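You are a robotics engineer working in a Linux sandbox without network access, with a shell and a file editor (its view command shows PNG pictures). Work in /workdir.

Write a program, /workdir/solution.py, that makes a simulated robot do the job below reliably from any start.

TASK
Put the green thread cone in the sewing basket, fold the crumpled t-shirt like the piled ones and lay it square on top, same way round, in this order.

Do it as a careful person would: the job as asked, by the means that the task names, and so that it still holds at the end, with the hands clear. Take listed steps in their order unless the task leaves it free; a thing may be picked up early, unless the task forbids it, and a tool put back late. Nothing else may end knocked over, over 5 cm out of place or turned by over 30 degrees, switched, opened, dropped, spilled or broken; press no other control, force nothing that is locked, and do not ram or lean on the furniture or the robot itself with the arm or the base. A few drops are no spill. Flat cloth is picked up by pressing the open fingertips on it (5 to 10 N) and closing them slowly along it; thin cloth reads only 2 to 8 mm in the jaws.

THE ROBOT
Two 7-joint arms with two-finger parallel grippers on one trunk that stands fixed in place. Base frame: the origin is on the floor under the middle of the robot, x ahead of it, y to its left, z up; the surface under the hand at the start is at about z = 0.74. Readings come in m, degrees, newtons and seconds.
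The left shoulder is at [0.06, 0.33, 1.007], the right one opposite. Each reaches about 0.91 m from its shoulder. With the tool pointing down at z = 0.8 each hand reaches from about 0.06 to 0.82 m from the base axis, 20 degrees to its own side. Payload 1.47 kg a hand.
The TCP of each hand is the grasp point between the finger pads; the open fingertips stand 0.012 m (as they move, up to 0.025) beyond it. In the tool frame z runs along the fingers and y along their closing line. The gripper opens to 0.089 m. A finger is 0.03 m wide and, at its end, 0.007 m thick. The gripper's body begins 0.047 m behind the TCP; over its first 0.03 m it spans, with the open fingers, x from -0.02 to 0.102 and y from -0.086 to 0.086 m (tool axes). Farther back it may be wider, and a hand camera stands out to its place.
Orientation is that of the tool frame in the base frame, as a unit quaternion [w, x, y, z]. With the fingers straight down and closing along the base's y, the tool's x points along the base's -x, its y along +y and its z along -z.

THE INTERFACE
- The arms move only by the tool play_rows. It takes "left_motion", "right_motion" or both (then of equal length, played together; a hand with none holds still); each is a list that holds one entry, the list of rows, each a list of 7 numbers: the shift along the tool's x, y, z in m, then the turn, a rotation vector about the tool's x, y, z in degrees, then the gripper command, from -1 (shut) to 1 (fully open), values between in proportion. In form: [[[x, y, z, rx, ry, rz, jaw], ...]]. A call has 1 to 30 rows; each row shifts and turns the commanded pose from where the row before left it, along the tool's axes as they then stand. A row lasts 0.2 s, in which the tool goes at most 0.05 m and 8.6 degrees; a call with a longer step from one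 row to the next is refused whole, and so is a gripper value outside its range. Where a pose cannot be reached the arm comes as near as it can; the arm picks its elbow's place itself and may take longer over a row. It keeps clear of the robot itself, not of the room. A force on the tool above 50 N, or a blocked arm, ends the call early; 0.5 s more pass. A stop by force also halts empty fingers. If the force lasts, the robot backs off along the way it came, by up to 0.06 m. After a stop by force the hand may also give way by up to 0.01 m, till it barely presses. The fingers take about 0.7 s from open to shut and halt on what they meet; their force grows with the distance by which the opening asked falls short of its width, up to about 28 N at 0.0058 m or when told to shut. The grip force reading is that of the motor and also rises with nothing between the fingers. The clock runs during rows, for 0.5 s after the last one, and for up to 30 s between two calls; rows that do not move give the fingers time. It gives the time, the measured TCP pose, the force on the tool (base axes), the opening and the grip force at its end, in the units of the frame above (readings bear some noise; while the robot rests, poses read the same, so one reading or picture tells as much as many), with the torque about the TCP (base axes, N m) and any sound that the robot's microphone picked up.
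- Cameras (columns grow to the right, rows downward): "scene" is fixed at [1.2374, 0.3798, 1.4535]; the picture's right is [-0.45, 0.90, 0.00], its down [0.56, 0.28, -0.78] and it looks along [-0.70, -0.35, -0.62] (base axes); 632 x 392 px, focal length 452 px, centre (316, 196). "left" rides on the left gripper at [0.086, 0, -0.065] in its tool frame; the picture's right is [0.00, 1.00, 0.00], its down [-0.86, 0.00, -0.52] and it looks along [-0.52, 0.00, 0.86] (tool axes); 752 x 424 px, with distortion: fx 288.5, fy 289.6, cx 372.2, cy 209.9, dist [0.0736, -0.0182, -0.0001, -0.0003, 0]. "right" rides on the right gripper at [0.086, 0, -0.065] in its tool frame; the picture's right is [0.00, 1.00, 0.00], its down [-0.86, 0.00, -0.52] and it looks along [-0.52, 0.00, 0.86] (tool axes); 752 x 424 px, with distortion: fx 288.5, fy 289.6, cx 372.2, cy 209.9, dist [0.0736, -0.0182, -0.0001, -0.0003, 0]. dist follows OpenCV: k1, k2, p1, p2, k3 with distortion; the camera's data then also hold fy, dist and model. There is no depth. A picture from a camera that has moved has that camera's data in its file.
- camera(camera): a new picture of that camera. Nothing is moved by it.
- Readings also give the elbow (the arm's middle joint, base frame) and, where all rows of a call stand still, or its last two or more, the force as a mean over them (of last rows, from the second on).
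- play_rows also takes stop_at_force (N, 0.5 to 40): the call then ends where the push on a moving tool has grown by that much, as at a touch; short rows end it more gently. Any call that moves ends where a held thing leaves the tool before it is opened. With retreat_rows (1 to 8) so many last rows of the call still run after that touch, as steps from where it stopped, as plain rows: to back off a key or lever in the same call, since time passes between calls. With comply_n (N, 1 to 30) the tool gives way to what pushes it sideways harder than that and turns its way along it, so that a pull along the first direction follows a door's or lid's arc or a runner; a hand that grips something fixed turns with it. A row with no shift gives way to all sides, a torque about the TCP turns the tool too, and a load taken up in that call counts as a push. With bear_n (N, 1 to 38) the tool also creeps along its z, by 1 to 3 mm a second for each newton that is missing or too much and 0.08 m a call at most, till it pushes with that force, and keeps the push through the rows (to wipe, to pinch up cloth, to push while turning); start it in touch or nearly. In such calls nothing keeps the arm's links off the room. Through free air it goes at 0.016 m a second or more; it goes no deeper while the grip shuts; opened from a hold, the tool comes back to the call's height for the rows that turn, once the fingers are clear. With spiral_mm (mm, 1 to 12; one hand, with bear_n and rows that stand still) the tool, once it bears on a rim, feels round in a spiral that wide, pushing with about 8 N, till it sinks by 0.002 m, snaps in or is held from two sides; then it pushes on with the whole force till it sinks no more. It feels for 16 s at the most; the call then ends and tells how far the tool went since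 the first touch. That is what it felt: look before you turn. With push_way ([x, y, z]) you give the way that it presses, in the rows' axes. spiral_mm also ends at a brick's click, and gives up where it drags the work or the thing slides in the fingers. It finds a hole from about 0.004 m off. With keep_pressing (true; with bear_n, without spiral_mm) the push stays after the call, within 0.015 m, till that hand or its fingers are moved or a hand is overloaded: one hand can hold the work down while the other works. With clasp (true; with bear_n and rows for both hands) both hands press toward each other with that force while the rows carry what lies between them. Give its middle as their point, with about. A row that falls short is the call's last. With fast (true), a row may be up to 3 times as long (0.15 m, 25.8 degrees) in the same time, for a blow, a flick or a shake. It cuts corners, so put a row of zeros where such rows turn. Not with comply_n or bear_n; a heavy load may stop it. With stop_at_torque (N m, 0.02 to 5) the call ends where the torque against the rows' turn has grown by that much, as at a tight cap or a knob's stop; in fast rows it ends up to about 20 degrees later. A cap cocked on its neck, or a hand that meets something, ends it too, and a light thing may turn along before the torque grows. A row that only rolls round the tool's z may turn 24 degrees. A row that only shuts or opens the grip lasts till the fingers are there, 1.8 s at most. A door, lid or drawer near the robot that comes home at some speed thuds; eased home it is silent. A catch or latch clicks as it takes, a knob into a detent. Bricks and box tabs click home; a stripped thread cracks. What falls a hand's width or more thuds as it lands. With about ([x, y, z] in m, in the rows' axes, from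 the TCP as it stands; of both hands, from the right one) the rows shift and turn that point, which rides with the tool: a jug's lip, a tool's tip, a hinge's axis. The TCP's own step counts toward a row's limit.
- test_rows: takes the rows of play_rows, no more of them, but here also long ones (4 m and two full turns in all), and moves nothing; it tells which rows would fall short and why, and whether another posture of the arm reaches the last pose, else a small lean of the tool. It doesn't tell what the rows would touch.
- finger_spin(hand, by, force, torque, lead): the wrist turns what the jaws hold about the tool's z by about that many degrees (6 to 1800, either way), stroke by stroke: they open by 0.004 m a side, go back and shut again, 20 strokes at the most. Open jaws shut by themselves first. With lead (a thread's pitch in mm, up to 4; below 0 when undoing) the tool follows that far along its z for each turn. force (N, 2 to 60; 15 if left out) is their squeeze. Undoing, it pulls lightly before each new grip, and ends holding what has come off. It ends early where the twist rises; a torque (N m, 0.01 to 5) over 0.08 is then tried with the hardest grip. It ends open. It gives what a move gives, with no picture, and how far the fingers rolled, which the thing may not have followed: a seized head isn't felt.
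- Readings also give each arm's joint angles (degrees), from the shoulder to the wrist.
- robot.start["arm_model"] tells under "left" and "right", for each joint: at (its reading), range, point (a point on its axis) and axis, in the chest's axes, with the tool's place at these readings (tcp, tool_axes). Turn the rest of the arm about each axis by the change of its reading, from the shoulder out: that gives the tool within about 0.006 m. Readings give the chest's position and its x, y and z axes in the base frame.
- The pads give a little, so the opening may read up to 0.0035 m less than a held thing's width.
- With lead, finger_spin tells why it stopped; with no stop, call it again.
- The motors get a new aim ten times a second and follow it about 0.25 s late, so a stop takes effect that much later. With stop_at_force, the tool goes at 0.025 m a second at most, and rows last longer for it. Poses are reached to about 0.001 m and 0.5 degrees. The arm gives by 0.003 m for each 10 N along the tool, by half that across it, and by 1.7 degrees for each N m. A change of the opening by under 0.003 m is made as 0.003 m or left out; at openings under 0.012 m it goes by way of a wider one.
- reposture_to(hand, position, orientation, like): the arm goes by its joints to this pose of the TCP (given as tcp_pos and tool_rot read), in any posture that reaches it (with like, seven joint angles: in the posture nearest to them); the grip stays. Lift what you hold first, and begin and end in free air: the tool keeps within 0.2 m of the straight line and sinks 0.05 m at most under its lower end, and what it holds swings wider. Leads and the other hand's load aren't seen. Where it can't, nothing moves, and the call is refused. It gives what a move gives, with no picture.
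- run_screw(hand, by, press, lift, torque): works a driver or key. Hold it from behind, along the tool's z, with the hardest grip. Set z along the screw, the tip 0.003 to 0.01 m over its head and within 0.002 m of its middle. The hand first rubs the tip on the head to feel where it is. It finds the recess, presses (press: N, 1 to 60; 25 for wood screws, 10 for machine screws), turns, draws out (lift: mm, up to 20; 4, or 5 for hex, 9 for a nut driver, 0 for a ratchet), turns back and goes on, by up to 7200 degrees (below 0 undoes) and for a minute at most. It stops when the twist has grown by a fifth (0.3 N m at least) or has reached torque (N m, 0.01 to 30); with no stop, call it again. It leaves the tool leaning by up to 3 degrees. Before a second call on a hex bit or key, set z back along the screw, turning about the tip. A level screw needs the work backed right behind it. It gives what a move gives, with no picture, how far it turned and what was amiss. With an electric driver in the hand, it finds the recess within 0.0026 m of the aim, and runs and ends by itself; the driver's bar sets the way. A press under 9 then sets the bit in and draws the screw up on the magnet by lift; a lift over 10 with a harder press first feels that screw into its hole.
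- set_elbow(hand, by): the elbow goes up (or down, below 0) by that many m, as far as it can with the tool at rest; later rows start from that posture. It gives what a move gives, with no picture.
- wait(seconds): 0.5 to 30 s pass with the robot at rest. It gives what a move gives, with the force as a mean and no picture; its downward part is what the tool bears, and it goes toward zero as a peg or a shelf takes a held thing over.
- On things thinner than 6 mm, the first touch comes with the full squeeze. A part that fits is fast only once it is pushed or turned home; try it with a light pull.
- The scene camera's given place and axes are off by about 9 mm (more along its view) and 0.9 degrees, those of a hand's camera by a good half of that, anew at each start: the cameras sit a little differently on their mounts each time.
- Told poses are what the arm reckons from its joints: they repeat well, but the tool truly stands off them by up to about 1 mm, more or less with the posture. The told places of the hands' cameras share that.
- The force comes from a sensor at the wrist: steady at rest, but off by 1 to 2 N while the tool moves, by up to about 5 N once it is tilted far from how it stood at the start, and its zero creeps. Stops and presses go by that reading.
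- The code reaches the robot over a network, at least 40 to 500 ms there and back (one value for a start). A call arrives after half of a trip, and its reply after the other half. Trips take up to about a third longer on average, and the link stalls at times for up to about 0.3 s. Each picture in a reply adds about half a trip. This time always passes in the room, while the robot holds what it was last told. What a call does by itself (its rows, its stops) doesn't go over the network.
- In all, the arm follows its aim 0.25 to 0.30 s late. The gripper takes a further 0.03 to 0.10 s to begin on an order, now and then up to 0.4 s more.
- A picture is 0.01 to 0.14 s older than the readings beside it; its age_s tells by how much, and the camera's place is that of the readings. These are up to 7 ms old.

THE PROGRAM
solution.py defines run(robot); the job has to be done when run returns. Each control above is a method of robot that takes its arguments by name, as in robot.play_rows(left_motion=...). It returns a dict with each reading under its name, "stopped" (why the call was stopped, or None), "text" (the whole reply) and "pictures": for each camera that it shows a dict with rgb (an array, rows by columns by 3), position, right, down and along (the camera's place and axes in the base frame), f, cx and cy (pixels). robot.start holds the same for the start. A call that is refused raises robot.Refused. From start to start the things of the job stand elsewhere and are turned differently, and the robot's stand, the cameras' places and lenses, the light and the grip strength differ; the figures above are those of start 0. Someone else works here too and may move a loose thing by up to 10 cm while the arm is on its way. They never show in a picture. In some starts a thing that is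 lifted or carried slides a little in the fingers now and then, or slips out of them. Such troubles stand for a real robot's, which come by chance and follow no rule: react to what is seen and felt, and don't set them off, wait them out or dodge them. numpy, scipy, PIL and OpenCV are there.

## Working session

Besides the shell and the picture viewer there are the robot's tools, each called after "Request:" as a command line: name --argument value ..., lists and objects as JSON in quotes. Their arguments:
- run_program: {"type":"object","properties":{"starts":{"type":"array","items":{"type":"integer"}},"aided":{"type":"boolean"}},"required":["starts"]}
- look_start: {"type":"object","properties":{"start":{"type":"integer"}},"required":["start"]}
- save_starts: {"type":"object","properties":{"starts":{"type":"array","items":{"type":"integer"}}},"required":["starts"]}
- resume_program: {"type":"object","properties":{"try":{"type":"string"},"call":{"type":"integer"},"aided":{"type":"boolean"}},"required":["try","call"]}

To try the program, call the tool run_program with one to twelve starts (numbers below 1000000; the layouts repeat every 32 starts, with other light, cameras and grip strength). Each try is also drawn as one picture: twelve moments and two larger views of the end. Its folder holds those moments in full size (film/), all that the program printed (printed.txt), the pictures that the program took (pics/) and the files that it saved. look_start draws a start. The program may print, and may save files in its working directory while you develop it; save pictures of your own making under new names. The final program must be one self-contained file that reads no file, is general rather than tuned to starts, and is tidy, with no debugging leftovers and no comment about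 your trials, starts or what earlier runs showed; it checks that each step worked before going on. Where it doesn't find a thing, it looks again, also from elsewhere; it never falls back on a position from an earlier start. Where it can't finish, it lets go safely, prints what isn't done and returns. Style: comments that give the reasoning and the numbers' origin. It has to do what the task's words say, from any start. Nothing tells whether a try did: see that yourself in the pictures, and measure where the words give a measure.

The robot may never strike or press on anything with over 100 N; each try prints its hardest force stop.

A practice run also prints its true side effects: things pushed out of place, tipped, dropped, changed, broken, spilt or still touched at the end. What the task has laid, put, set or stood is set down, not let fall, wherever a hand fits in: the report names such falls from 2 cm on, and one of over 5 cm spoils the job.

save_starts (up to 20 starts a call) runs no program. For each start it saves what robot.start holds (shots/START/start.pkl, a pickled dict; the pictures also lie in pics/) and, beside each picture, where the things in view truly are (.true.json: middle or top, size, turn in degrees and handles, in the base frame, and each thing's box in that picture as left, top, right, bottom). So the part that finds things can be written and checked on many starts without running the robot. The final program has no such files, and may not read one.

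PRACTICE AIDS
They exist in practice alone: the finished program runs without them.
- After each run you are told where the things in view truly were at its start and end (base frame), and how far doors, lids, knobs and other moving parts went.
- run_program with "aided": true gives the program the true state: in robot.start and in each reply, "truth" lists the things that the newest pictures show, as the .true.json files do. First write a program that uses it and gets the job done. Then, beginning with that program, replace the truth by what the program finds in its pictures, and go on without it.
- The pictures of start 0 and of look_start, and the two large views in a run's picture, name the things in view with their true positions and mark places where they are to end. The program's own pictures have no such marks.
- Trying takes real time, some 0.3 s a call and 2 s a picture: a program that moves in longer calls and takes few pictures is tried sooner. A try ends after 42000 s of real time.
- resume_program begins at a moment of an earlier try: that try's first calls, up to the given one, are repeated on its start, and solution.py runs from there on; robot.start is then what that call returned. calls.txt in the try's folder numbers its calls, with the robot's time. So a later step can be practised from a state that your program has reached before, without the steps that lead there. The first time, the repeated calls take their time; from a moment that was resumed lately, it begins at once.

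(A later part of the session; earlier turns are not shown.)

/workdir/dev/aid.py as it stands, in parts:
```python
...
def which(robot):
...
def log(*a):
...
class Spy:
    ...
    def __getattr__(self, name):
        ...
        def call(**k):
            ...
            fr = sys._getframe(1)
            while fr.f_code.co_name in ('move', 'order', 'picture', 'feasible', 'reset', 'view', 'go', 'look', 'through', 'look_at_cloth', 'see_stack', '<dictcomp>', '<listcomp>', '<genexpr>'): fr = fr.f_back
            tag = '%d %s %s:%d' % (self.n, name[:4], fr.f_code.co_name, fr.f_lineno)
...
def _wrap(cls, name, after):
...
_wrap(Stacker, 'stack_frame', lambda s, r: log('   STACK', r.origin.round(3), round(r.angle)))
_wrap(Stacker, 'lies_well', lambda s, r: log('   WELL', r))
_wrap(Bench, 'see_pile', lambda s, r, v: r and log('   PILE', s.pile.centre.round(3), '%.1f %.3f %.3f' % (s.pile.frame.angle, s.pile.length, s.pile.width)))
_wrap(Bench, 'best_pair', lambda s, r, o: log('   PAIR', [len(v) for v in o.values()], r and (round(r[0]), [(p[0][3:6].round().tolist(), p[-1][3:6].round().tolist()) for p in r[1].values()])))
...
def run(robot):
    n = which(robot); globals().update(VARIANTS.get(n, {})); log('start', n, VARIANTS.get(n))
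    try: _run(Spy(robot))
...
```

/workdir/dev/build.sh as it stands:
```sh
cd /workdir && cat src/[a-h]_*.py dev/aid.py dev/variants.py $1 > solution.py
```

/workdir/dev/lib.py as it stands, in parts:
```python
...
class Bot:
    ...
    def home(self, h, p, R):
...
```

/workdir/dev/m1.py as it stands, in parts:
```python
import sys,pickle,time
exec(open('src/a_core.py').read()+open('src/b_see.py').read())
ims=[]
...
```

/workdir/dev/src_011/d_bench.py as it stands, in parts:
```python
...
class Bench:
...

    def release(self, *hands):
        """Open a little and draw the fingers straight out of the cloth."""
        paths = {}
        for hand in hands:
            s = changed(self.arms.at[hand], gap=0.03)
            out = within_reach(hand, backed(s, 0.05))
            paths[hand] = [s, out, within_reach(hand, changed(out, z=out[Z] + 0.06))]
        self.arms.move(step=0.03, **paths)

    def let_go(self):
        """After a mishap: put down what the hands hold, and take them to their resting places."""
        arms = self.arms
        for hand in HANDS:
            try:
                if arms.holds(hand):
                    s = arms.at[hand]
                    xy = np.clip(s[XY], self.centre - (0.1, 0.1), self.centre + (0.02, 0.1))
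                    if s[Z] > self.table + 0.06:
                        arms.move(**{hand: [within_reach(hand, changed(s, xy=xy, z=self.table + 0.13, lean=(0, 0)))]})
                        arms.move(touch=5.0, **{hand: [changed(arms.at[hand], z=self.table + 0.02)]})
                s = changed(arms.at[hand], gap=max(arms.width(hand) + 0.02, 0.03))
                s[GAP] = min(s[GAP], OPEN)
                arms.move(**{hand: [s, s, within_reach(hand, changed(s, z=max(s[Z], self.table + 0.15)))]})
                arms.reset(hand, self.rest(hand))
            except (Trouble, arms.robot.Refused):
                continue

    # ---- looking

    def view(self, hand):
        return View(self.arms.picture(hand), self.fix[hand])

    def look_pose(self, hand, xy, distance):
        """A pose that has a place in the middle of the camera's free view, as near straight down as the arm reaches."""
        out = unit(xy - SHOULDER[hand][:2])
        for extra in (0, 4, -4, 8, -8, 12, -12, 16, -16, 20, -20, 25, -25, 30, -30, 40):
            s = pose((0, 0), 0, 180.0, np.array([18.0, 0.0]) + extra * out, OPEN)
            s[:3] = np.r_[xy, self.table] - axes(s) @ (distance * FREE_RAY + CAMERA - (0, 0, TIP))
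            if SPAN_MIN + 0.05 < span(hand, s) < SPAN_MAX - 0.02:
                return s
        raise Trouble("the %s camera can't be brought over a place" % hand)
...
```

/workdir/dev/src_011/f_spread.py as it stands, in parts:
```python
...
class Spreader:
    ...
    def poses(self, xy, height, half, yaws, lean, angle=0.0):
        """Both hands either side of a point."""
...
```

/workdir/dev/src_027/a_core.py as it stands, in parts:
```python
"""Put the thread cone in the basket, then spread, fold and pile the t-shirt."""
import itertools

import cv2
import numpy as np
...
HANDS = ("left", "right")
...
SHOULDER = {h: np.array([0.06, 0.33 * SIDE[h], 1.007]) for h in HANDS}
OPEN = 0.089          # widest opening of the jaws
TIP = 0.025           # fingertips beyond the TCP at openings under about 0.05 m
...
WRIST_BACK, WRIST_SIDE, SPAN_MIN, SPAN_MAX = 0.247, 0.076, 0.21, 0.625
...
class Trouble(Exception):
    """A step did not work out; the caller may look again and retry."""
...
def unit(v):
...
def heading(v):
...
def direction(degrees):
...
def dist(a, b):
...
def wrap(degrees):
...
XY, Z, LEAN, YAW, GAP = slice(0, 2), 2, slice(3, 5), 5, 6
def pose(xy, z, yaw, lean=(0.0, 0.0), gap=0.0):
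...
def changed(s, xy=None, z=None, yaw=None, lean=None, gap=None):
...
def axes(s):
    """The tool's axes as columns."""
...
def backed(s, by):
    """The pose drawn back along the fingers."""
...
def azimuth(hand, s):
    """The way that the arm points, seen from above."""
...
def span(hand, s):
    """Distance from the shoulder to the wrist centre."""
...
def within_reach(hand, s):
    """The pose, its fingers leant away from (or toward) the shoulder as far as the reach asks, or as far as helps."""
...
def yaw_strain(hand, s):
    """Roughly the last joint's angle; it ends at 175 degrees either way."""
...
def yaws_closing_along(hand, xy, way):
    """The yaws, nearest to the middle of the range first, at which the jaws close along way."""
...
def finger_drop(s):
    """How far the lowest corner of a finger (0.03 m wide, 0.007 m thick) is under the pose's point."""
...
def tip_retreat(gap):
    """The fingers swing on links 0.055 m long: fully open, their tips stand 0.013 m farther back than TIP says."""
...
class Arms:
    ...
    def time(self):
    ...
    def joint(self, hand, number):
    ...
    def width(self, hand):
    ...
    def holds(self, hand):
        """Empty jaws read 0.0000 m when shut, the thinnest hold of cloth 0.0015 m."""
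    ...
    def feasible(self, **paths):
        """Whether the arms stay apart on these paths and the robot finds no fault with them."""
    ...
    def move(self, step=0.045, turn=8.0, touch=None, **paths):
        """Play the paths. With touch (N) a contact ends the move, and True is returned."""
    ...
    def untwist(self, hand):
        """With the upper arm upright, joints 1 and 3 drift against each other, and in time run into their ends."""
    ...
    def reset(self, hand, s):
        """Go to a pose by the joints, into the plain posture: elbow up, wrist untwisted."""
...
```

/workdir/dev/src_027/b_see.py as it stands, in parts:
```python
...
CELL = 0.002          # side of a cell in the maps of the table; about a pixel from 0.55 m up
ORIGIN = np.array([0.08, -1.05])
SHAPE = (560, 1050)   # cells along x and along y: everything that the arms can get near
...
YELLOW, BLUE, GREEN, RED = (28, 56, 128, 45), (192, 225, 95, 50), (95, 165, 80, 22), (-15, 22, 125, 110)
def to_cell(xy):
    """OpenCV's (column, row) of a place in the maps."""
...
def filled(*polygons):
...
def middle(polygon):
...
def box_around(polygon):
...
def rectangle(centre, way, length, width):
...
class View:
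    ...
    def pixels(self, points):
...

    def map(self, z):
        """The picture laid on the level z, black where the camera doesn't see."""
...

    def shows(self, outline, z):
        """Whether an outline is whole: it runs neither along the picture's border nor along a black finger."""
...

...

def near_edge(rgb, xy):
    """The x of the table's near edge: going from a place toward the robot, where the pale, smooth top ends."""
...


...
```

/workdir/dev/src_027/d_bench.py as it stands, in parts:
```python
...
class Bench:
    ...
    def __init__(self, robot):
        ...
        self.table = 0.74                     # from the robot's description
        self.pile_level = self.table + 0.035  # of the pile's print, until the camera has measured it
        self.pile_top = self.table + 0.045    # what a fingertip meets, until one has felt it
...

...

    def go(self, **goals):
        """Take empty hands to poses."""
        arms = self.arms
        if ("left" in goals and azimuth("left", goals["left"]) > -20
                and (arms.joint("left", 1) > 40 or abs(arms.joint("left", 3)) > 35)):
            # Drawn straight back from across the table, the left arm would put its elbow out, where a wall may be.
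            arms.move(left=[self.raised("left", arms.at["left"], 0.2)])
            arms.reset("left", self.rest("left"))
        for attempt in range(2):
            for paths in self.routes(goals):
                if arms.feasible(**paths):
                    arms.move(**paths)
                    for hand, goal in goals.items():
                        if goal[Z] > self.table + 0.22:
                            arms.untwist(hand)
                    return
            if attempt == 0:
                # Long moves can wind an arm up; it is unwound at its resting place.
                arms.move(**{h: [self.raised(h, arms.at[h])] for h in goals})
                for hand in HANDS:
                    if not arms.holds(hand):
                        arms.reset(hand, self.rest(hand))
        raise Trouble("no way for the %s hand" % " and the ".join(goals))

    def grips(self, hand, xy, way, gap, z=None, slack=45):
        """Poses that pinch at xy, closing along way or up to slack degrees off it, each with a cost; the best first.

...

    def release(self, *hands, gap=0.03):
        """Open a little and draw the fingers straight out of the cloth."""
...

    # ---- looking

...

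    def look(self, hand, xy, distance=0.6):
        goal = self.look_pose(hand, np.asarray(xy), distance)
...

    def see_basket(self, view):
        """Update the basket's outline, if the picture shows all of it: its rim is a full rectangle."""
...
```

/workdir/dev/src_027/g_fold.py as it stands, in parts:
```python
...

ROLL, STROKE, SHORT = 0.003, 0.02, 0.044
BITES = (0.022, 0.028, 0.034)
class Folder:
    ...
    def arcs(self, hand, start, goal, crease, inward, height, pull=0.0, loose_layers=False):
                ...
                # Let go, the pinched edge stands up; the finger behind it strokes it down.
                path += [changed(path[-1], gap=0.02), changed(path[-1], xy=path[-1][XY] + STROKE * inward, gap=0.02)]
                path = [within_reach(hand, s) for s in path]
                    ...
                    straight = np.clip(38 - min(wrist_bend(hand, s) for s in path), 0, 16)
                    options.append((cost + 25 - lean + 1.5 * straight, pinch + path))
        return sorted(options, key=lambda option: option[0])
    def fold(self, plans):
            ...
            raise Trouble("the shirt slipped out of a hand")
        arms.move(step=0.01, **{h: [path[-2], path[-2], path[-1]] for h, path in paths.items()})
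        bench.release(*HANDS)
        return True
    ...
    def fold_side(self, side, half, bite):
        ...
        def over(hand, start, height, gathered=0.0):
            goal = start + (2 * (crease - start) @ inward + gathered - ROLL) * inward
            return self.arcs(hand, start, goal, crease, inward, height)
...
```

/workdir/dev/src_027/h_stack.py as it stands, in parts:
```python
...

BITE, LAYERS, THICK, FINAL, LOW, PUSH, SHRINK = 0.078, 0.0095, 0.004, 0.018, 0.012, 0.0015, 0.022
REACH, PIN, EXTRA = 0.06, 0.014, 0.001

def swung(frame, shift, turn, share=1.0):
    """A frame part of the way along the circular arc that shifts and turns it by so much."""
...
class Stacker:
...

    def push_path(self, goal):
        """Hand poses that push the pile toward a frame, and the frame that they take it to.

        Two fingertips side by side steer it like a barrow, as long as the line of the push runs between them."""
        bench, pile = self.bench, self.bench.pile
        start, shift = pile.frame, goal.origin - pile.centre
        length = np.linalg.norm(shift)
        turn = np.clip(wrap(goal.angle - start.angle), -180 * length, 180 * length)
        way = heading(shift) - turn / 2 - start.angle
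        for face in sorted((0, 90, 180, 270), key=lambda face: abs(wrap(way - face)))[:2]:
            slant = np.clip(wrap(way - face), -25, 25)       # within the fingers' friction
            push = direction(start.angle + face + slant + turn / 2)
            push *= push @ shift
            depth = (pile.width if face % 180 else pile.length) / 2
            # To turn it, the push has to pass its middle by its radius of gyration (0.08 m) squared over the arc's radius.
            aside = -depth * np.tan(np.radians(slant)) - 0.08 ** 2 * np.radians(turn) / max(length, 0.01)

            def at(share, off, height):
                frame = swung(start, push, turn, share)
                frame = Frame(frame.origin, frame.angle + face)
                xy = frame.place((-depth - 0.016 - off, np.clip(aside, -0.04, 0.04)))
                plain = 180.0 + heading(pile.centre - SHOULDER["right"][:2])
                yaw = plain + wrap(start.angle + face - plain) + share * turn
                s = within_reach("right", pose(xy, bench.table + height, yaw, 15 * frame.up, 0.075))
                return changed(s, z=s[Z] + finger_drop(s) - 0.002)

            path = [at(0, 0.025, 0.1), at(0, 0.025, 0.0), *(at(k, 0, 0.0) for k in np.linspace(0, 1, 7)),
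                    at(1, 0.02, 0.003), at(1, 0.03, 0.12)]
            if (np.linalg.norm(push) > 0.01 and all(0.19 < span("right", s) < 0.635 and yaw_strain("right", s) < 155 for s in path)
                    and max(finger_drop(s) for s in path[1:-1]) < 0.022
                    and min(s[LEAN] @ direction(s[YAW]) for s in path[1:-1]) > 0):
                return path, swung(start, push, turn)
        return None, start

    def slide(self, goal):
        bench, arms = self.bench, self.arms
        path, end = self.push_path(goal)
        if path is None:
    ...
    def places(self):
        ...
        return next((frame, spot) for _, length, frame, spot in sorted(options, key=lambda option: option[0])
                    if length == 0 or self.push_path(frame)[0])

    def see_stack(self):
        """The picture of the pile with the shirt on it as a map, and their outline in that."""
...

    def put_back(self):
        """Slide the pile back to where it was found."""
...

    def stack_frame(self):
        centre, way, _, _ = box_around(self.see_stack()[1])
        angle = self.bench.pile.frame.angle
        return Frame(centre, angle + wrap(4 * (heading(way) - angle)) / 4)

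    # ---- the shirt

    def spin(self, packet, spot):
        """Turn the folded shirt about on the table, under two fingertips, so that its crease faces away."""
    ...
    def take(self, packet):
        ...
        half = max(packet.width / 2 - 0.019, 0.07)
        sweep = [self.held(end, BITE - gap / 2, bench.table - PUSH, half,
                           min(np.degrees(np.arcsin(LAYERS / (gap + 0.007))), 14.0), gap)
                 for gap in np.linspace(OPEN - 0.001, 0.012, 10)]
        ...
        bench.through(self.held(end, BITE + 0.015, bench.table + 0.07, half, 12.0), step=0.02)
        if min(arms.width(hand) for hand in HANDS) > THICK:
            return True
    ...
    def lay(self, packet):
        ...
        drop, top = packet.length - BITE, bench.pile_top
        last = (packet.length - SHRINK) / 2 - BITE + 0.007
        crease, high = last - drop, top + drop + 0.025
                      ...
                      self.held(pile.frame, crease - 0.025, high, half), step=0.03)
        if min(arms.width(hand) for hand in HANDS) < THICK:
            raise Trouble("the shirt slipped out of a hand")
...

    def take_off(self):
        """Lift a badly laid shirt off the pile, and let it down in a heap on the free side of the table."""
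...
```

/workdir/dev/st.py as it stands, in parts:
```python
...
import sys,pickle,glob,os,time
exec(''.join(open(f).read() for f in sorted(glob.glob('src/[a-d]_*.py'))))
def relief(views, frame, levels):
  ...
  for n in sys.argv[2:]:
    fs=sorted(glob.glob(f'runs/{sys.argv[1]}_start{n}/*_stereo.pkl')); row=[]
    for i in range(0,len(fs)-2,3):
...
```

```bash
cd /workdir; python3 - <<'E'
import re
p='src/h_stack.py'; s=open(p).read()
old=s[s.index("    def push_path(self, goal):"):s.index("    def slide(self, goal):")]
new='''    def push_path(self, goal):
        """Hand poses that push the pile toward a frame (None if there are none), and the frame that they take it to.

        Two fingertips side by side steer it like a barrow, as long as the line of the push runs between them."""
        bench, pile = self.bench, self.bench.pile
        start, shift = pile.frame, goal.origin - pile.centre
        length = np.linalg.norm(shift)
        turn = np.clip(wrap(goal.angle - start.angle), -180 * length, 180 * length)
        way = heading(shift) - turn / 2 - start.angle
        faces = sorted((0, 90, 180, 270), key=lambda face: abs(wrap(way - face)))[:2]
        for face, gap in itertools.product(faces, (0.075, 0.045)):
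            slant = np.clip(wrap(way - face), -25, 25)       # within the fingers' friction
            push = direction(start.angle + face + slant + turn / 2)
            push *= push @ shift
            depth = (pile.width if face % 180 else pile.length) / 2
            # To turn it, the push has to pass its middle by its radius of gyration (0.08 m) squared over the arc's radius.
            aside = -depth * np.tan(np.radians(slant)) - 0.08 ** 2 * np.radians(turn) / max(length, 0.01)

            def at(share, off, height):
                frame = swung(start, push, turn, share)
                frame = Frame(frame.origin, frame.angle + face)
                xy = frame.place((-depth - 0.016 - off, np.clip(aside, -0.04, 0.04)))
                plain = 180.0 + heading(pile.centre - SHOULDER["right"][:2])
                yaw = plain + wrap(start.angle + face - plain) + share * turn
                s = within_reach("right", pose(xy, bench.table + height, yaw, 15 * frame.up, gap))
                return changed(s, z=s[Z] + finger_drop(s) - 0.002)

            path = [at(0, 0.025, 0.1), at(0, 0.025, 0.0), *(at(k, 0, 0.0) for k in np.linspace(0, 1, 7)),
                    at(1, 0.02, 0.003), at(1, 0.03, 0.12)]
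            # Both fingertips have to be low enough for the lowest shirt, and the fingers must not lean over the top one.
            if (np.linalg.norm(push) > 0.01 and all(0.19 < span("right", s) < 0.635 and yaw_strain("right", s) < 155 for s in path)
                    and max(finger_drop(s) for s in path[1:-1]) < 0.018
                    and min(s[LEAN] @ direction(s[YAW]) for s in path[1:-1]) > -10):
                return path, swung(start, push, turn)
        return None, start

'''
s=s.replace(old,new)
s=s.replace('''                    if length == 0 or self.push_path(frame)[0])''','''                    if length == 0 or dist(self.push_path(frame)[1].origin, frame.origin) < 0.01)''')
open(p,'w').write(s)
E
python3 /tmp/pl.py src 14 0 18 21 22 24 9
```

```text
14 [ 0.767 -0.49 ] 17 -> [ 0.635 -0.289] 29 spot [0.58 0.  ] awk 0.00 t 1.0 | off 0.000 gap 0.045 drop 0.017 lean [31.  1.] [-5. 13.] | back off 0.000 0 gap 0.075 drop 0.004
0 [ 0.731 -0.45 ] -22 -> [ 0.664 -0.22 ] 14 spot [0.57 0.04] awk 0.05 t 1.1 | off 0.000 gap 0.075 drop 0.007 lean [ 9. 12.] [-4. 15.] | back off 0.000 0 gap 0.075 drop 0.009
18 [ 0.587 -0.546] 24 -> [ 0.513 -0.382] 24 spot [ 0.57 -0.  ] awk 0.00 t 0.9 | off 0.000 gap 0.075 drop 0.006 lean [ 1. 10.] [-6. 14.] | back off 0.000 0 gap 0.075 drop 0.004
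21 [ 0.655 -0.534] -6 -> [ 0.562 -0.335] 16 spot [0.57 0.  ] awk 0.00 t 0.8 | off 0.000 gap 0.075 drop 0.009 lean [ 9. 11.] [-4. 14.] | back off 0.000 0 gap 0.075 drop 0.004
22 [ 0.668 -0.587] -27 -> [ 0.598 -0.316] 15 spot [ 0.57 -0.05] awk 0.03 t 1.2 | off 0.000 gap 0.075 drop 0.007 lean [10. 11.] [-4. 14.] | back off 0.000 0 gap 0.075 drop 0.004
24 [ 0.704 -0.464] -30 -> [ 0.678 -0.245] 3 spot [0.57 0.  ] awk 0.18 t 1.0 | off 0.000 gap 0.075 drop 0.004 lean [ 7. 13.] [-1. 15.] | back off 0.000 0 gap 0.075 drop 0.008
9 [ 0.372 -0.431] 34 -> [ 0.372 -0.431] 34 spot [0.57 0.  ] awk 0.24 t 0.6
```

```bash
cd /workdir; python3 - <<'E'
def sub(p,old,new,cnt=1):
    s=open(p).read(); assert s.count(old)>=1,(p,old); open(p,'w').write(s.replace(old,new) if cnt==0 else s.replace(old,new,cnt))
def between(p,a,b,new):
    s=open(p).read(); i=s.index(a); j=s.index(b,i) if b else len(s); open(p,'w').write(s[:i]+new+s[j:])
sub('src/a_core.py','import itertools\n','import itertools\nfrom contextlib import suppress\n')
# ---- seeing
between('src/b_see.py','    def map(self, z):','    def shows(self','''    def map(self, z, window=np.s_[:SHAPE[0], :SHAPE[1]]):
        """The picture laid on the level z, black where the camera doesn't see."""
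        rows, columns = np.mgrid[window]
        points = np.stack([rows * CELL + ORIGIN[0], columns * CELL + ORIGIN[1], np.full(rows.shape, z)], -1)
        return cv2.remap(self.rgb, self.pixels(points).astype(np.float32), None, cv2.INTER_LINEAR)

''')
sub('src/b_see.py','def near_edge(rgb, xy):','''def relief(views, xy, levels):
    """Maps of the heights and of the colours, free of parallax, within 0.17 m of a place.

    Laid on a cell's true level, views from different sides show the same grain and creases round it."""
    column, row = to_cell(xy).astype(int)
    window = np.s_[row - 85:row + 85, column - 85:column + 85]

    def blurred(image, cells=2.3):
        return cv2.GaussianBlur(image, (0, 0), cells)

    likeness, colours = [], []
    for z in levels:
        maps = [view.map(z, window) for view in views]
        grains = [grey - blurred(grey) for grey in (np.log(rgb.sum(2) + 30.0) for rgb in maps)]
        # 2e-5 is about the square of the camera's noise.
        strengths = [np.sqrt(blurred(grain ** 2) + 2e-5) for grain in grains]
        alike = sum(blurred(a * b) / (p * q) for (a, p), (b, q) in itertools.combinations(zip(grains, strengths), 2))
        likeness.append(blurred(alike, 1.2))
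        colours.append(maps[len(maps) // 2])
    best = np.argmax(likeness, 0)
    heights, rgb = np.zeros(SHAPE), np.zeros((*SHAPE, 3), np.uint8)
    heights[window], rgb[window] = levels[best], np.take_along_axis(np.array(colours), best[None, ..., None], 0)[0]
    return heights, rgb


def near_edge(rgb, xy):''')
# ---- bench
between('src/d_bench.py','    def go(self, **goals):','    def grips(self, hand','''    def go(self, **goals):
        """Take empty hands to poses."""
        try:
            self.travel(goals)
        except Trouble:
            # Long moves can wind an arm up; it is unwound at its resting place.
            self.withdraw(*HANDS)
            self.travel(goals)

    def travel(self, goals):
        arms = self.arms
        if ("left" in goals and azimuth("left", goals["left"]) > -20
                and (arms.joint("left", 1) > 40 or abs(arms.joint("left", 3)) > 35)):
            # Drawn straight back from across the table, the left arm would put its elbow out, where a wall may be.
            arms.move(left=[self.raised("left", arms.at["left"], 0.2)])
            arms.reset("left", self.rest("left"))
        paths = next((paths for paths in self.routes(goals) if arms.feasible(**paths)), None)
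        if paths is None:
            raise Trouble("no way for the %s hand" % " and the ".join(goals))
        arms.move(**paths)
        for hand, goal in goals.items():
            if goal[Z] > self.table + 0.22:
                arms.untwist(hand)

''')
between('src/d_bench.py','    def release(self, *hands','    # ---- looking','''    def release(self, *hands):
        """Open a little and draw the fingers straight out of the cloth."""
        paths = {}
        for hand in hands:
            s = changed(self.arms.at[hand], gap=0.03)
            out = within_reach(hand, backed(s, 0.05))
            paths[hand] = [s, out, within_reach(hand, changed(out, z=out[Z] + 0.06))]
        try:
            self.arms.move(step=0.03, **paths)
        except Trouble:
            self.let_go()

    def withdraw(self, *hands):
        """Open the hands, raise them, and take them to rest by their joints.

        Where the arms cross, the one that reaches farther is on top, so it goes first. A blocked one gets a second go."""
        arms = self.arms
        waiting = sorted(hands, key=lambda hand: -arms.at[hand][0])
        for hand in waiting * 2:
            if hand in waiting:
                s = changed(arms.at[hand], gap=np.clip(arms.width(hand) + 0.02, 0.03, OPEN))
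                with suppress(Trouble):
                    arms.move(**{hand: [s, s, self.raised(hand, s)]})
                with suppress(Trouble):
                    # On its way by the joints a hand may sink by 0.05 m, and the basket is as high.
                    if arms.at[hand][Z] > self.table + 0.1:
                        arms.reset(hand, self.rest(hand))
                        waiting.remove(hand)

    def put_down(self, hands):
        """Lower what the hands hold on to the free room; two hands keep their distance."""
        arms = self.arms
        between = np.mean([arms.at[hand][XY] for hand in hands], 0)
        shift = np.clip(between, self.centre - (0.1, 0.1), self.centre + (0.02, 0.1)) - between
        above = {}
        for hand in hands:
            s = arms.at[hand]
            lean = unit(s[LEAN]) * min(np.linalg.norm(s[LEAN]), 30.0)
            above[hand] = within_reach(hand, changed(s, xy=s[XY] + shift, z=self.table + 0.13, lean=lean))
        arms.move(**{hand: [s] for hand, s in above.items()})
        arms.move(touch=5.0, **{hand: [changed(s, z=self.table + 0.02)] for hand, s in above.items()})

    def let_go(self):
        """After a mishap: put down what the hands hold, and take them to their resting places."""
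        arms = self.arms
        # If one hand loses its hold on the way down, the other carries on alone.
        for _ in HANDS:
            loaded = [hand for hand in HANDS if arms.holds(hand) and arms.at[hand][Z] > self.table + 0.06]
            if loaded:
                self.withdraw(*(hand for hand in HANDS if hand not in loaded))
                with suppress(Trouble):
                    self.put_down(loaded)
                    break
        self.withdraw(*HANDS)

''')
between('src/d_bench.py','    def look(self, hand, xy','    def see_basket','''    def look(self, hand, xy, distance):
        self.go_alone(hand, self.look_pose(hand, np.asarray(xy), distance))
        return self.view(hand)

''')
# ---- fold
sub('src/g_fold.py','''                    options.append((cost + 25 - lean + 1.5 * straight, pinch + path))''','''                    # With its wrist nearer than x = 0.3 m, an arm that reaches across has to wind round the trunk.
                    cramped = max(0.0, 0.3 - min(backed(s, WRIST_BACK + TIP)[0] for s in path))
                    options.append((cost + 25 - lean + 1.5 * straight + 600 * cramped, pinch + path))''')
sub('src/g_fold.py','''        arms.move(step=0.01, **{h: [path[-2], path[-2], path[-1]] for h, path in paths.items()})
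''','''        with suppress(Trouble):           # the fold is made; the next look tells how well
            arms.move(step=0.01, **{h: [path[-2], path[-2], path[-1]] for h, path in paths.items()})
''')
sub('src/g_fold.py','0.003, 0.02, 0.044','0.003, 0.02, 0.054')
E
cat > /tmp/rl.py <<'E'
import sys,pickle,glob,os,time
exec(''.join(open(f).read() for f in sorted(glob.glob('src/[a-d]_*.py'))))
rows=[]
for n in sys.argv[2:]:
    fs=sorted(glob.glob(f'runs/{sys.argv[1]}_start{n}/*_stereo.pkl')); row=[]
    for i in range(0,len(fs)-2,3):
        P=[pickle.load(open(f,'rb')) for f in fs[i:i+3]]; st=P[0][3]; q=st['pile']; pile=Pile(Frame(q['centre'],heading(q['up'])),q['length'],q['width'],q['dot']); fr=pile.frame
        lv=st['pile_level']
        t0=time.time(); h,rgb=relief([View(p[0],st['fix']['right']) for p in P],pile.centre,np.arange(0.736,lv+0.08,0.002))
        o=min(patches(rgb,YELLOW,0.02),key=lambda o:dist(middle(o),pile.centre)); dot=mark_on(rgb,o,RED,15)
        loc=fr.local(o); far=h[filled(rectangle(fr.place((0.065,0)),fr.up,0.06,pile.width-0.04))]-lv; al=h[filled(rectangle(fr.origin,fr.up,pile.length-0.03,pile.width-0.04))]-lv
        print(n,i//3,'u %.3f %.3f v %.3f %.3f'%(loc[:,0].min()+pile.length/2,loc[:,0].max()-pile.length/2,loc[:,1].min()+pile.width/2,loc[:,1].max()-pile.width/2),
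          'dot',(fr.local(dot)-fr.local(pile.dot)).round(3),'ang %3.0f'%wrap(heading(dot-words_on(rgb,o))-fr.angle),'far',np.percentile(far,[50,90,97]).round(3),'all',np.percentile(al,[50,90,97,99.5]).round(3),'t %.1f'%(time.time()-t0))
E
python3 /tmp/rl.py 027 22 24 5 18 15 9 12 25 26 2
```

```text
22 0 u -0.007 0.006 v -0.003 0.003 dot [0. 0.] ang   6 far [-0.001  0.003  0.005] all [0.001 0.005 0.007 0.007] t 0.6
22 1 u -0.003 0.008 v -0.001 0.002 dot [0.005 0.002] ang  14 far [0.041 0.045 0.047] all [0.039 0.047 0.049 0.079] t 0.5
22 2 u 0.000 0.011 v -0.003 0.013 dot [0.012 0.004] ang  11 far [0.029 0.033 0.035] all [0.033 0.041 0.045 0.047] t 0.5
22 3 u 0.000 0.011 v -0.003 0.015 dot [0.017 0.005] ang  13 far [0.029 0.033 0.035] all [0.033 0.041 0.045 0.045] t 0.5
24 0 u -0.010 0.006 v -0.006 0.002 dot [0. 0.] ang  10 far [-0.002  0.     0.002] all [0.    0.004 0.004 0.006] t 0.5
24 1 u -0.011 0.006 v -0.007 0.005 dot [0.007 0.001] ang  16 far [0.036 0.046 0.054] all [0.036 0.042 0.048 0.056] t 0.5
24 2 u -0.004 0.016 v -0.015 0.016 dot [ 0.024 -0.005] ang  13 far [0.028 0.032 0.034] all [0.03  0.036 0.038 0.04 ] t 0.5
24 3 u 0.001 0.018 v -0.012 0.020 dot [ 0.028 -0.003] ang  16 far [0.026 0.032 0.032] all [0.03  0.036 0.038 0.038] t 0.5
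5 0 u -0.002 0.006 v -0.003 0.004 dot [0. 0.] ang   9 far [0.    0.004 0.068] all [0.002 0.004 0.006 0.078] t 0.5
5 1 u -0.011 0.003 v -0.003 0.014 dot [0.    0.006] ang  15 far [0.03  0.052 0.078] all [0.032 0.04  0.052 0.078] t 0.5
5 2 u -0.005 0.011 v -0.005 0.015 dot [0.01  0.004] ang  12 far [0.026 0.03  0.032] all [0.03  0.038 0.038 0.04 ] t 0.5
5 3 u -0.005 0.014 v -0.010 0.017 dot [0.013 0.005] ang  14 far [0.026 0.028 0.032] all [0.028 0.034 0.036 0.078] t 0.5
18 0 u -0.004 0.006 v -0.003 0.002 dot [0. 0.] ang  10 far [-0.002  0.002  0.003] all [0.002 0.004 0.006 0.008] t 0.5
18 1 u 0.001 -0.001 v -0.004 0.012 dot [0.008 0.007] ang  12 far [0.036 0.052 0.058] all [0.034 0.042 0.054 0.078] t 0.5
18 2 u -0.003 0.019 v -0.011 -0.003 dot [ 0.05  -0.016] ang -15 far [0.03  0.034 0.036] all [0.032 0.046 0.058 0.078] t 0.5
18 3 u -0.004 0.024 v -0.011 0.005 dot [ 0.056 -0.013] ang   9 far [0.03  0.032 0.036] all [0.03  0.046 0.054 0.078] t 0.5
15 0 u -0.012 0.004 v -0.004 -0.000 dot [0. 0.] ang   7 far [-0.003  0.001  0.003] all [0.001 0.003 0.005 0.005] t 0.5
15 1 u -0.004 0.008 v -0.012 -0.000 dot [0.008 0.01 ] ang  20 far [0.029 0.039 0.041] all [0.035 0.041 0.041 0.075] t 0.5
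15 2 u -0.010 0.016 v -0.018 -0.002 dot [0.038 0.012] ang  17 far [0.031 0.035 0.035] all [0.031 0.037 0.043 0.079] t 0.5
15 3 u -0.008 0.022 v -0.018 -0.000 dot [0.046 0.014] ang  18 far [0.029 0.035 0.035] all [0.031 0.037 0.039 0.043] t 0.5
9 0 u -0.003 0.006 v -0.004 0.002 dot [-0.001  0.   ] ang   8 far [-0.002  0.002  0.002] all [-0.     0.004  0.006  0.07 ] t 0.5
9 1 u 0.002 0.001 v -0.004 0.002 dot [ 0.005 -0.008] ang  17 far [0.03  0.032 0.034] all [0.032 0.036 0.038 0.04 ] t 0.5
9 2 u 0.001 0.004 v -0.004 0.002 dot [ 0.007 -0.007] ang  18 far [0.028 0.03  0.032] all [0.03  0.034 0.038 0.038] t 0.4
9 3 u 0.007 0.022 v -0.007 0.016 dot [ 0.022 -0.001] ang  13 far [0.03  0.032 0.034] all [0.03  0.034 0.038 0.08 ] t 0.4
12 0 u -0.002 0.005 v -0.004 0.001 dot [0. 0.] ang   9 far [-0.001  0.001  0.003] all [0.001 0.005 0.005 0.005] t 0.4
12 1 u -0.001 0.012 v -0.012 0.014 dot [0.012 0.006] ang   9 far [0.037 0.047 0.061] all [0.033 0.041 0.047 0.061] t 0.5
12 2 u 0.008 0.038 v -0.008 0.016 dot [0.046 0.012] ang  10 far [0.031 0.039 0.041] all [0.031 0.039 0.041 0.043] t 0.5
12 3 u 0.008 0.040 v -0.013 0.015 dot [0.054 0.01 ] ang   8 far [0.029 0.031 0.033] all [0.029 0.033 0.035 0.039] t 0.5
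25 0 u -0.011 0.006 v -0.003 0.002 dot [0. 0.] ang  10 far [-0.002  0.002  0.004] all [0.002 0.004 0.006 0.008] t 0.5
25 1 u -0.011 0.003 v -0.006 0.003 dot [0.009 0.003] ang  17 far [0.028 0.038 0.048] all [0.036 0.042 0.044 0.05 ] t 0.5
25 2 u 0.001 0.028 v -0.008 0.011 dot [0.032 0.011] ang   7 far [0.03  0.036 0.036] all [0.032 0.038 0.04  0.042] t 0.5
25 3 u 0.007 0.036 v -0.012 0.017 dot [0.045 0.013] ang   9 far [0.03  0.036 0.038] all [0.032 0.04  0.042 0.076] t 0.5
26 0 u -0.003 0.008 v -0.005 0.000 dot [0. 0.] ang   8 far [-0.002  0.002  0.004] all [-0.     0.004  0.006  0.006] t 0.5
26 1 u -0.001 0.005 v -0.011 0.009 dot [0.008 0.003] ang  13 far [0.032 0.038 0.04 ] all [0.034 0.04  0.042 0.064] t 0.5
26 2 u -0.000 0.017 v -0.012 0.014 dot [0.025 0.008] ang  14 far [0.028 0.034 0.036] all [0.03  0.036 0.038 0.044] t 0.5
26 3 u 0.003 0.013 v -0.012 0.014 dot [0.029 0.008] ang  14 far [0.028 0.036 0.036] all [0.03  0.036 0.038 0.042] t 0.5
2 0 u -0.010 0.006 v -0.005 0.000 dot [0. 0.] ang   7 far [-0.001  0.001  0.003] all [0.001 0.005 0.007 0.007] t 0.5
2 1 u 0.001 0.006 v -0.018 0.014 dot [0.019 0.011] ang  13 far [0.031 0.041 0.043] all [0.033 0.039 0.043 0.043] t 0.5
2 2 u 0.003 0.018 v -0.014 0.017 dot [0.029 0.011] ang  12 far [0.029 0.037 0.037] all [0.031 0.035 0.037 0.037] t 0.5
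2 3 u -0.003 0.021 v -0.014 0.017 dot [0.035 0.011] ang  10 far [0.029 0.035 0.037] all [0.029 0.035 0.035 0.037] t 0.5
```

```bash
cd /workdir; python3 - <<'E'
def sub(p,old,new,cnt=1):
    s=open(p).read(); assert s.count(old)>=1,(p,old); open(p,'w').write(s.replace(old,new) if cnt==0 else s.replace(old,new,cnt))
def between(p,a,b,new):
    s=open(p).read(); i=s.index(a); j=s.index(b,i) if b else len(s); open(p,'w').write(s[:i]+new+s[j:])
p='src/h_stack.py'
between(p,'BITE, LAYERS','def swung','''# The folded shirt is taken this far in from the collar's end: over the hem, and one pinch's depth on.
BITE = SHORT + 0.034
# Squeezed, the folded shirt is about 0.01 m thick; a hold on its upper leaf alone reads under 0.004 m in the jaws.
BOTH_LEAVES, ONE_LEAF = 0.0095, 0.004


''')
between(p,'    def put_back(self):','    def stack_frame','''    def is_home(self, within, degrees):
        frame = self.bench.pile.frame
        return self.home is None or (dist(frame.origin, self.home.origin) < within
                                     and abs(wrap(frame.angle - self.home.angle)) < degrees)

    def put_back(self):
        """Slide the pile back to where it was found: to within half of the 0.05 m and 30 degrees that are allowed."""
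        bench = self.bench
        for _ in range(4):
            if self.is_home(0.022, 15) or self.push_path(self.home)[0] is None:
                break
            # How the shirt lies on the pile is measured first; from it the pile's place is known afterwards.
            before = self.stack_frame()
            on_pile = bench.pile.frame.local(before.origin), before.angle - bench.pile.frame.angle
            try:
                self.slide(self.home)
            except Trouble:
                bench.let_go()
            after = self.stack_frame()
            angle = after.angle - on_pile[1]
            bench.pile = bench.pile.moved(Frame(after.origin - Frame((0, 0), angle).turned(on_pile[0]), angle))
        if not self.is_home(0.04, 25):
            raise Trouble("the pile is not back in its place")

''')
between(p,'    def see_stack(self):','    def is_home','''    def on_pile(self, rgb):
        """The outline, in a map, of the pile with what lies on it."""
        found = patches(rgb, YELLOW, 0.02)
        if not found:
            raise Trouble("the pile is not to be seen")
        return min(found, key=lambda outline: dist(middle(outline), self.bench.pile.centre))

''')
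between(p,'    def stack_frame(self):','    # ---- the shirt','''    def stack_frame(self):
        bench, angle = self.bench, self.bench.pile.frame.angle
        # The outline is that of the rounded edges, at about half of the folded shirt's height.
        rgb = bench.look("right", bench.pile.centre, 0.5).map(bench.pile_top + 0.012)
        centre, way, _, _ = box_around(self.on_pile(rgb))
        return Frame(centre, angle + wrap(4 * (heading(way) - angle)) / 4)

''')
sub(p,'bench.table - PUSH, half','bench.table - 0.0015, half')
sub(p,'np.arcsin(LAYERS /','np.arcsin(BOTH_LEAVES /')
sub(p,'> THICK:','> ONE_LEAF:'); sub(p,'< THICK:','< ONE_LEAF:')
between(p,'        last = (packet.length - SHRINK)','    def take_off','''        # Where the pinch is to come down. On the pile the crease rolls up tighter, and the shirt is 0.02 m shorter.
        last = (packet.length - 0.022) / 2 - BITE + 0.007
        crease, high = last - drop, top + drop + 0.025
        bench.through(self.held(here, 0.05, bench.table + 0.15, half, 5.0), self.held(here, 0.1, high, half),
                      self.held(pile.frame, crease - 0.025, high, half), step=0.03)
        if min(arms.width(hand) for hand in HANDS) < ONE_LEAF:
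            raise Trouble("the shirt slipped out of a hand")
        # The crease is drawn over the pile's near edge, which keeps the shirt taut. The arc is a little flat, so
        # that it is not dragged on, and ends with the pinch just resting on the pile.
        self.loaded = True
        bench.through(*(self.held(pile.frame, crease + drop * np.sin(np.radians(swing)),
                                  top + 0.018 + 0.84 * drop * np.cos(np.radians(swing)), half, -swing / 6)
                        for swing in (0, 25, 50, 70, 90)), step=0.02)
        # Let go, the pinched end stands up; the fingers behind it stroke it down, barely touching the rest.
        with suppress(Trouble):
            bench.through(*(self.held(pile.frame, last + on, top + height, half, lean, 0.035) for on, height, lean in
                            ((0.011, 0.018, -10), (0.011, 0.018, -10), (0.04, 0.012, 8), (0.06, 0.012, 8))), step=0.01)
        bench.release(*HANDS)

    def touch(self, s):
        """Lower the right hand from a pose over the pile till it bears lightly. Returns by how much it sank."""
        bench, arms = self.bench, self.arms
        bench.go_alone("right", s)
        if not arms.move(touch=3.0, right=[changed(s, z=bench.pile_top - 0.02)]):
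            raise Trouble("the fingers did not meet the pile")
        return s[Z] - arms.at["right"][Z]

    def feel_pile(self):
        """The strokes that follow have to clear the pile by a few mm, and the camera's height is not that good."""
        bench, frame = self.bench, self.bench.pile.frame
        yaw = yaws_closing_along("right", frame.origin, frame.up)[0]
        s = within_reach("right", pose(frame.origin, bench.pile_top + 0.03, yaw, gap=0.012))
        bench.pile_top = s[Z] - self.touch(s) - finger_drop(s)

    def smooth(self, aside, slant):
        """Stroke the collar's end flat, on either side of the neck, from the middle of the pile on.

        As the jaws open, one fingertip stays put and holds the shirt, so the other can't drag it off the pile.
        For that it has to bear the load: the hand tips till the moving one is a few mm higher."""
        bench, pile = self.bench, self.bench.pile
        for side in (1, -1):
            frame = Frame(pile.frame.place((0.003, aside * side)), pile.frame.angle + slant * side)
            yaw = yaws_closing_along("right", frame.origin, frame.up)[0]
            path = []
            for gap, higher in np.linspace((0.025, 0.005), (OPEN, 0.002), 12):
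                lean = np.degrees(np.arcsin(higher / (gap + 0.007))) * frame.up
                s = within_reach("right", pose(frame.origin, bench.pile_top + 0.04, yaw, lean, gap))
                _, closing, down = axes(s).T
                s[:3] += closing * np.sign(closing[:2] @ frame.up) * (gap / 2 + 0.007) + down * tip_retreat(gap)
                path.append(s)
            # The arm gives by 0.003 m for 10 N, so 0.002 m past the first touch makes a firm press.
            sunk = self.touch(path[0]) + 0.002
            path = [changed(s, z=s[Z] - sunk) for s in path]
            self.arms.move(right=[path[0], *path])

    def fault(self):
        """What is amiss with the shirt on the pile, or None."""
        bench, pile, frame = self.bench, self.bench.pile, self.bench.pile.frame
        views = [bench.look("right", frame.place((0.02, 0)) + (0, y), 0.47) for y in (0.1, 0.0, -0.1)]
        heights, rgb = relief(views, pile.centre, np.arange(bench.table - 0.004, bench.pile_level + 0.08, 0.002))
        outline = self.on_pile(rgb)
        dot = mark_on(rgb, outline, RED, 15)
        if dot is None or unit(dot - words_on(rgb, outline)) @ frame.up < 0.8:
            return "the shirt is not the same way round as the pile"
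        # Its own edges don't show against the pile's, but its print tells where they are. They may be 0.025 m off.
        if ((abs(frame.local(dot) - frame.local(pile.dot)) > (0.028, 0.02)).any()
                or (abs(frame.local(outline)) - (pile.length / 2, pile.width / 2)).max() > 0.026):
            return "the shirt does not lie square on the pile"
        # Smooth, it is about 0.035 m thick, and thinner at the collar; a pleat or a curled end adds 0.01 m or more.
        for along, length, thickest in ((0.0, pile.length - 0.03, 0.051), (0.065, 0.06, 0.043)):
            zone = heights[filled(rectangle(frame.place((along, 0)), frame.up, length, pile.width - 0.04))]
            if np.percentile(zone, 95) - bench.pile_level > thickest:
                return "the shirt does not lie smooth"
        return None

    def fetch_pile(self, place):
        """Bring the pile to about where both hands reach it."""
        bench = self.bench
        for _ in range(3):
            if dist(place.origin, bench.pile.centre) > 0.015:
                self.home = self.home or bench.pile.frame
                self.slide(place)
            self.see_pile()
            if self.awkwardness(bench.pile.frame) < self.awkwardness(place) + 0.15:
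                return
        raise Trouble("the pile could not be brought within reach of both hands")

    def run(self, packet):
        bench = self.bench
        # Where the shirt lies against the pile, the two are not told apart; the pile is seen again once it has room.
        bench.see_pile(bench.look("right", bench.pile.centre, 0.45))
        place, spot = self.places()
        frame = self.spin(packet, spot)
        self.fetch_pile(place)
        self.feel_pile()
        for _ in range(3):
            packet = bench.look_at_packet(frame)
            if self.take(packet):
                break
        else:
            raise Trouble("the hands got no hold of the folded shirt")
        self.lay(packet)
        for aside, slant in ((0.035, 20), (0.06, 0)):
            with suppress(Trouble):
                self.smooth(aside, slant)
            fault = self.fault()
            if fault is None:
                return
        raise Trouble(fault)

''')
sub('src/g_fold.py','''ROLL, STROKE, SHORT = 0.003, 0.02, 0.054
BITES = (0.022, 0.028, 0.034)
''','''# The hem is folded up to this far short of the neck, which gives the pile's length and leaves the collar free.
SHORT = 0.054
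# How far in from an edge the inner finger presses: as little as holds, and more after each miss.
BITES = (0.022, 0.028, 0.034)
''')
sub('src/g_fold.py','STROKE * inward','0.02 * inward')
sub('src/g_fold.py','''            goal = start + (2 * (crease - start) @ inward + gathered - ROLL) * inward''','''            # The bend of the crease takes up 0.003 m of cloth.
            goal = start + (2 * (crease - start) @ inward + gathered - 0.003) * inward''')
sub('dev/aid.py',"_wrap(Stacker, 'lies_well', lambda s, r: log('   WELL', r))\n","")
sub('dev/aid.py',"'see_stack', ","'travel', ")
sub('dev/aid.py',"n = which(robot); globals().update(VARIANTS.get(n, {})); log('start', n, VARIANTS.get(n))","log('layout', which(robot))")
open('dev/variants.py','w').write('''LIMIT[0] = 1150
_wrap(Stacker, 'take', lambda s, r, p: log('   HELD', r, [s.arms.width(h) for h in HANDS]))
_wrap(Stacker, 'feel_pile', lambda s, r: log('   FELT %.4f level %.4f' % (s.bench.pile_top, s.bench.pile_level)))
_wrap(Stacker, 'touch', lambda s, r, f: log('   TOUCH', s.arms.at['right'].round(4)))
_wrap(Stacker, 'fault', lambda s, r: log('   FAULT', r))
_lay = Stacker.lay
def _lay2(s, p):
    _lay(s, p); s.fault()
Stacker.lay = _lay2
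''')
E
sh dev/build.sh; tail -12 dev/mock.py; for n in 6 14; do timeout 500 python3 dev/mock.py $n line,sleeves,flatup,inline,sleeves,flat,half,strip,packet,none | tail -12; grep -E "TROUBLE|FAULT|PLACES|SLID|FELT" /tmp/mock/log.txt; done
```

```text
        elif s.shape=='sleeves': poly(Frame(f.origin+(0.02,0),0).place([p for p in PATTERN if p[0]<0.39]),0.745,Y)
        elif s.shape=='inline':
            a,c=s.put['left'],s.put['right']; d=np.array([0,np.sign(b.centre[1]-a[1])*0.2]); poly([a,c,(a+c)/2+d],0.745,Y)
        else:
            poly(f.place(PATTERN),0.745,Y)
            if s.shape=='flatup': poly(disc(f.place(FLOWER),0.012),0.745,(220,60,40))
        if not s.has: poly(disc(s.cone,0.022),0.775,(20,90,40))
        pic['rgb']=im; return dict(pictures={camera:pic})
PK=[None]; _l=Bench.look_at_packet
def lp(b,f): PK[0]=f; return _l(b,f)
Bench.look_at_packet=lp
m=Mock(); G['run'](m); print(n,'edge %.2f y0 %.2f'%(G['BENCH'][0].edge,G['BENCH'][0].centre[1]),hasattr(m,'spot') and (m.spot.origin.round(2).tolist(),m.spot.angle),m.shape,'time %.0f'%m.t,'calls',len(open('log.txt').readlines()),[l.strip()[:90] for l in open('log.txt') if 'TROUBLE' in l or 'TAKE' in l or 'PAIR' in l][:32] if len(sys.argv)>3 else [l.strip()[8:90] for l in open('log.txt') if 'TROUBLE' in l][:4])
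table right [ 5.0700e-01 -7.8000e-02  7.3600e-01  5.4950e+00  6.7460e+00  9.7237e+01
  8.0000e-02] move
table right [ 5.1100e-01 -7.8000e-02  7.3800e-01  6.1740e+00  6.8320e+00  9.7237e+01
  7.1000e-02] move
table right [ 5.1500e-01 -7.7000e-02  7.4100e-01  7.0190e+00  6.9400e+00  9.7237e+01
  6.3000e-02] move
table right [ 5.1900e-01 -7.7000e-02  7.4200e-01  8.1000e+00  7.0770e+00  9.7237e+01
  5.4000e-02] move
arms 0.006 move through
arms 0.006 move through
Not done: the shirt could not be taken off the pile again
6 edge 0.23 y0 -0.05 ([0.34, -0.0], 0.0) none time 563 calls 345 ['the shirt does not lie smooth run pile_shirt <lambda>', 'the shirt could not be taken off the pile again take_off pile_shirt <lambda>', 'the shirt could not be taken off the pile again take_off pile_shirt <lambda>', 'the shirt could not be taken off the pile again take_off pile_shirt <lambda>']
   PLACES [ 0.573 -0.43 ] 3 -> [ 0.534 -0.36 ] 15 [0.57 0.  ] awk 0.00
   SLID [ 0.534 -0.36 ] 15 goal [ 0.534 -0.36 ] 15
   FELT 0.7947 level 0.7817
   FAULT the shirt does not lie smooth
   FAULT the shirt does not lie smooth
   FAULT the shirt does not lie smooth
   TROUBLE the shirt does not lie smooth run pile_shirt <lambda>
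   TROUBLE the shirt could not be taken off the pile again take_off pile_shirt <lambda>
   TROUBLE the shirt could not be taken off the pile again take_off pile_shirt <lambda>
   TROUBLE the shirt could not be taken off the pile again take_off pile_shirt <lambda>
   SLID [ 0.573 -0.43 ] 3 goal [ 0.573 -0.43 ] 3
table right [ 5.1600e-01 -7.8000e-02  7.3600e-01  5.5280e+00  6.7190e+00  9.6956e+01
  8.0000e-02] move
table right [ 5.2000e-01 -7.8000e-02  7.3800e-01  6.2080e+00  6.8020e+00  9.6956e+01
  7.1000e-02] move
table right [ 5.2500e-01 -7.7000e-02  7.4100e-01  7.0530e+00  6.9050e+00  9.6956e+01
  6.3000e-02] move
table right [ 5.2900e-01 -7.7000e-02  7.4200e-01  8.1340e+00  7.0370e+00  9.6956e+01
  5.4000e-02] move
arms 0.006 move through
arms 0.006 move through
Not done: the shirt could not be taken off the pile again
14 edge 0.40 y0 -0.08 ([0.43, -0.01], -5.0) none time 569 calls 345 ['the shirt does not lie smooth run pile_shirt <lambda>', 'the shirt could not be taken off the pile again take_off pile_shirt <lambda>', 'the shirt could not be taken off the pile again take_off pile_shirt <lambda>', 'the shirt could not be taken off the pile again take_off pile_shirt <lambda>']
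   PLACES [ 0.766 -0.489] 17 -> [ 0.635 -0.288] 29 [0.58 0.  ] awk 0.00
   SLID [ 0.635 -0.288] 29 goal [ 0.635 -0.288] 29
   FELT 0.7945 level 0.7815
   FAULT the shirt does not lie smooth
   FAULT the shirt does not lie smooth
   FAULT the shirt does not lie smooth
   TROUBLE the shirt does not lie smooth run pile_shirt <lambda>
   TROUBLE the shirt could not be taken off the pile again take_off pile_shirt <lambda>
   TROUBLE the shirt could not be taken off the pile again take_off pile_shirt <lambda>
   TROUBLE the shirt could not be taken off the pile again take_off pile_shirt <lambda>
   SLID [ 0.766 -0.489] 17 goal [ 0.766 -0.489] 17
```

```bash
cd /workdir; sed -i 's/self.awkwardness(place) + 0.15/self.awkwardness(place) + 0.2/' src/h_stack.py; sh dev/build.sh; (python3 /tmp/fp.py 8 20 30 29 27 6 &  python3 /tmp/fp.py 31 19 21 11 23 10; wait)
```

```text
31 edge 0.28 [0.34  0.012] 15.0 inside pile -0.044 basket -0.138 stretch 0.792 [(20, [[0, 0], [0, 0]]), (80, [[19, -5], [0, 0]])]
8 edge 0.26 [0.34  0.005] 15.0 inside pile -0.044 basket -0.132 stretch 0.789 [(20, [[0, 0], [0, 0]]), (71, [[10, 0], [0, 0]])]
19 edge 0.23 [ 0.34  -0.044] -10.0 inside pile -0.133 basket -0.044 stretch 0.785 [(56, [[-10, 2], [0, 0]]), (30, [[-10, 2], [0, 0]])]
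20 edge 0.28 [ 0.34 -0.  ] -15.0 inside pile -0.105 basket -0.047 stretch 0.787 [(71, [[0, 0], [10, 0]]), (20, [[0, 0], [0, 0]])]
21 edge 0.39 [ 0.415 -0.013] -5.0 inside pile -0.178 basket -0.042 stretch 0.825 [(59, [[0, 0], [30, -3]]), (37, [[0, 0], [-10, 1]])]
30 edge 0.29 [0.34  0.001] 15.0 inside pile -0.040 basket -0.157 stretch 0.788 [(20, [[0, 0], [0, 0]]), (71, [[10, 0], [0, 0]])]
11 edge 0.21 [0.34  0.018] 0.0 inside pile -0.043 basket -0.202 stretch 0.732 [(44, [[0, 0], [-10, 0]]), (39, [[-10, 0], [-10, 0]])]
29 edge 0.29 [0.346 0.02 ] 15.0 inside pile -0.044 basket -0.156 stretch 0.800 [(18, [[0, 0], [0, 0]]), (103, [[19, -5], [0, 0]])]
27 edge 0.24 [0.34  0.045] 15.0 inside pile -0.038 basket -0.127 stretch 0.805 [(19, [[0, 0], [0, 0]]), (71, [[10, 0], [0, 0]])]
23 edge 0.20 [ 0.34  -0.001] 10.0 inside pile -0.046 basket -0.110 stretch 0.769 [(24, [[0, 0], [0, 0]]), (56, [[10, 2], [0, 0]])]
10 edge 0.25 [0.34  0.004] 0.0 inside pile -0.043 basket -0.107 stretch 0.729 [(40, [[-10, 0], [-10, 0]]), (47, [[-10, 0], [-20, 0]])]
6 edge 0.23 [ 0.34  -0.003] 0.0 inside pile -0.103 basket -0.076 stretch 0.729 [(40, [[-10, 0], [-10, 0]]), (39, [[-10, 0], [-10, 0]])]
```

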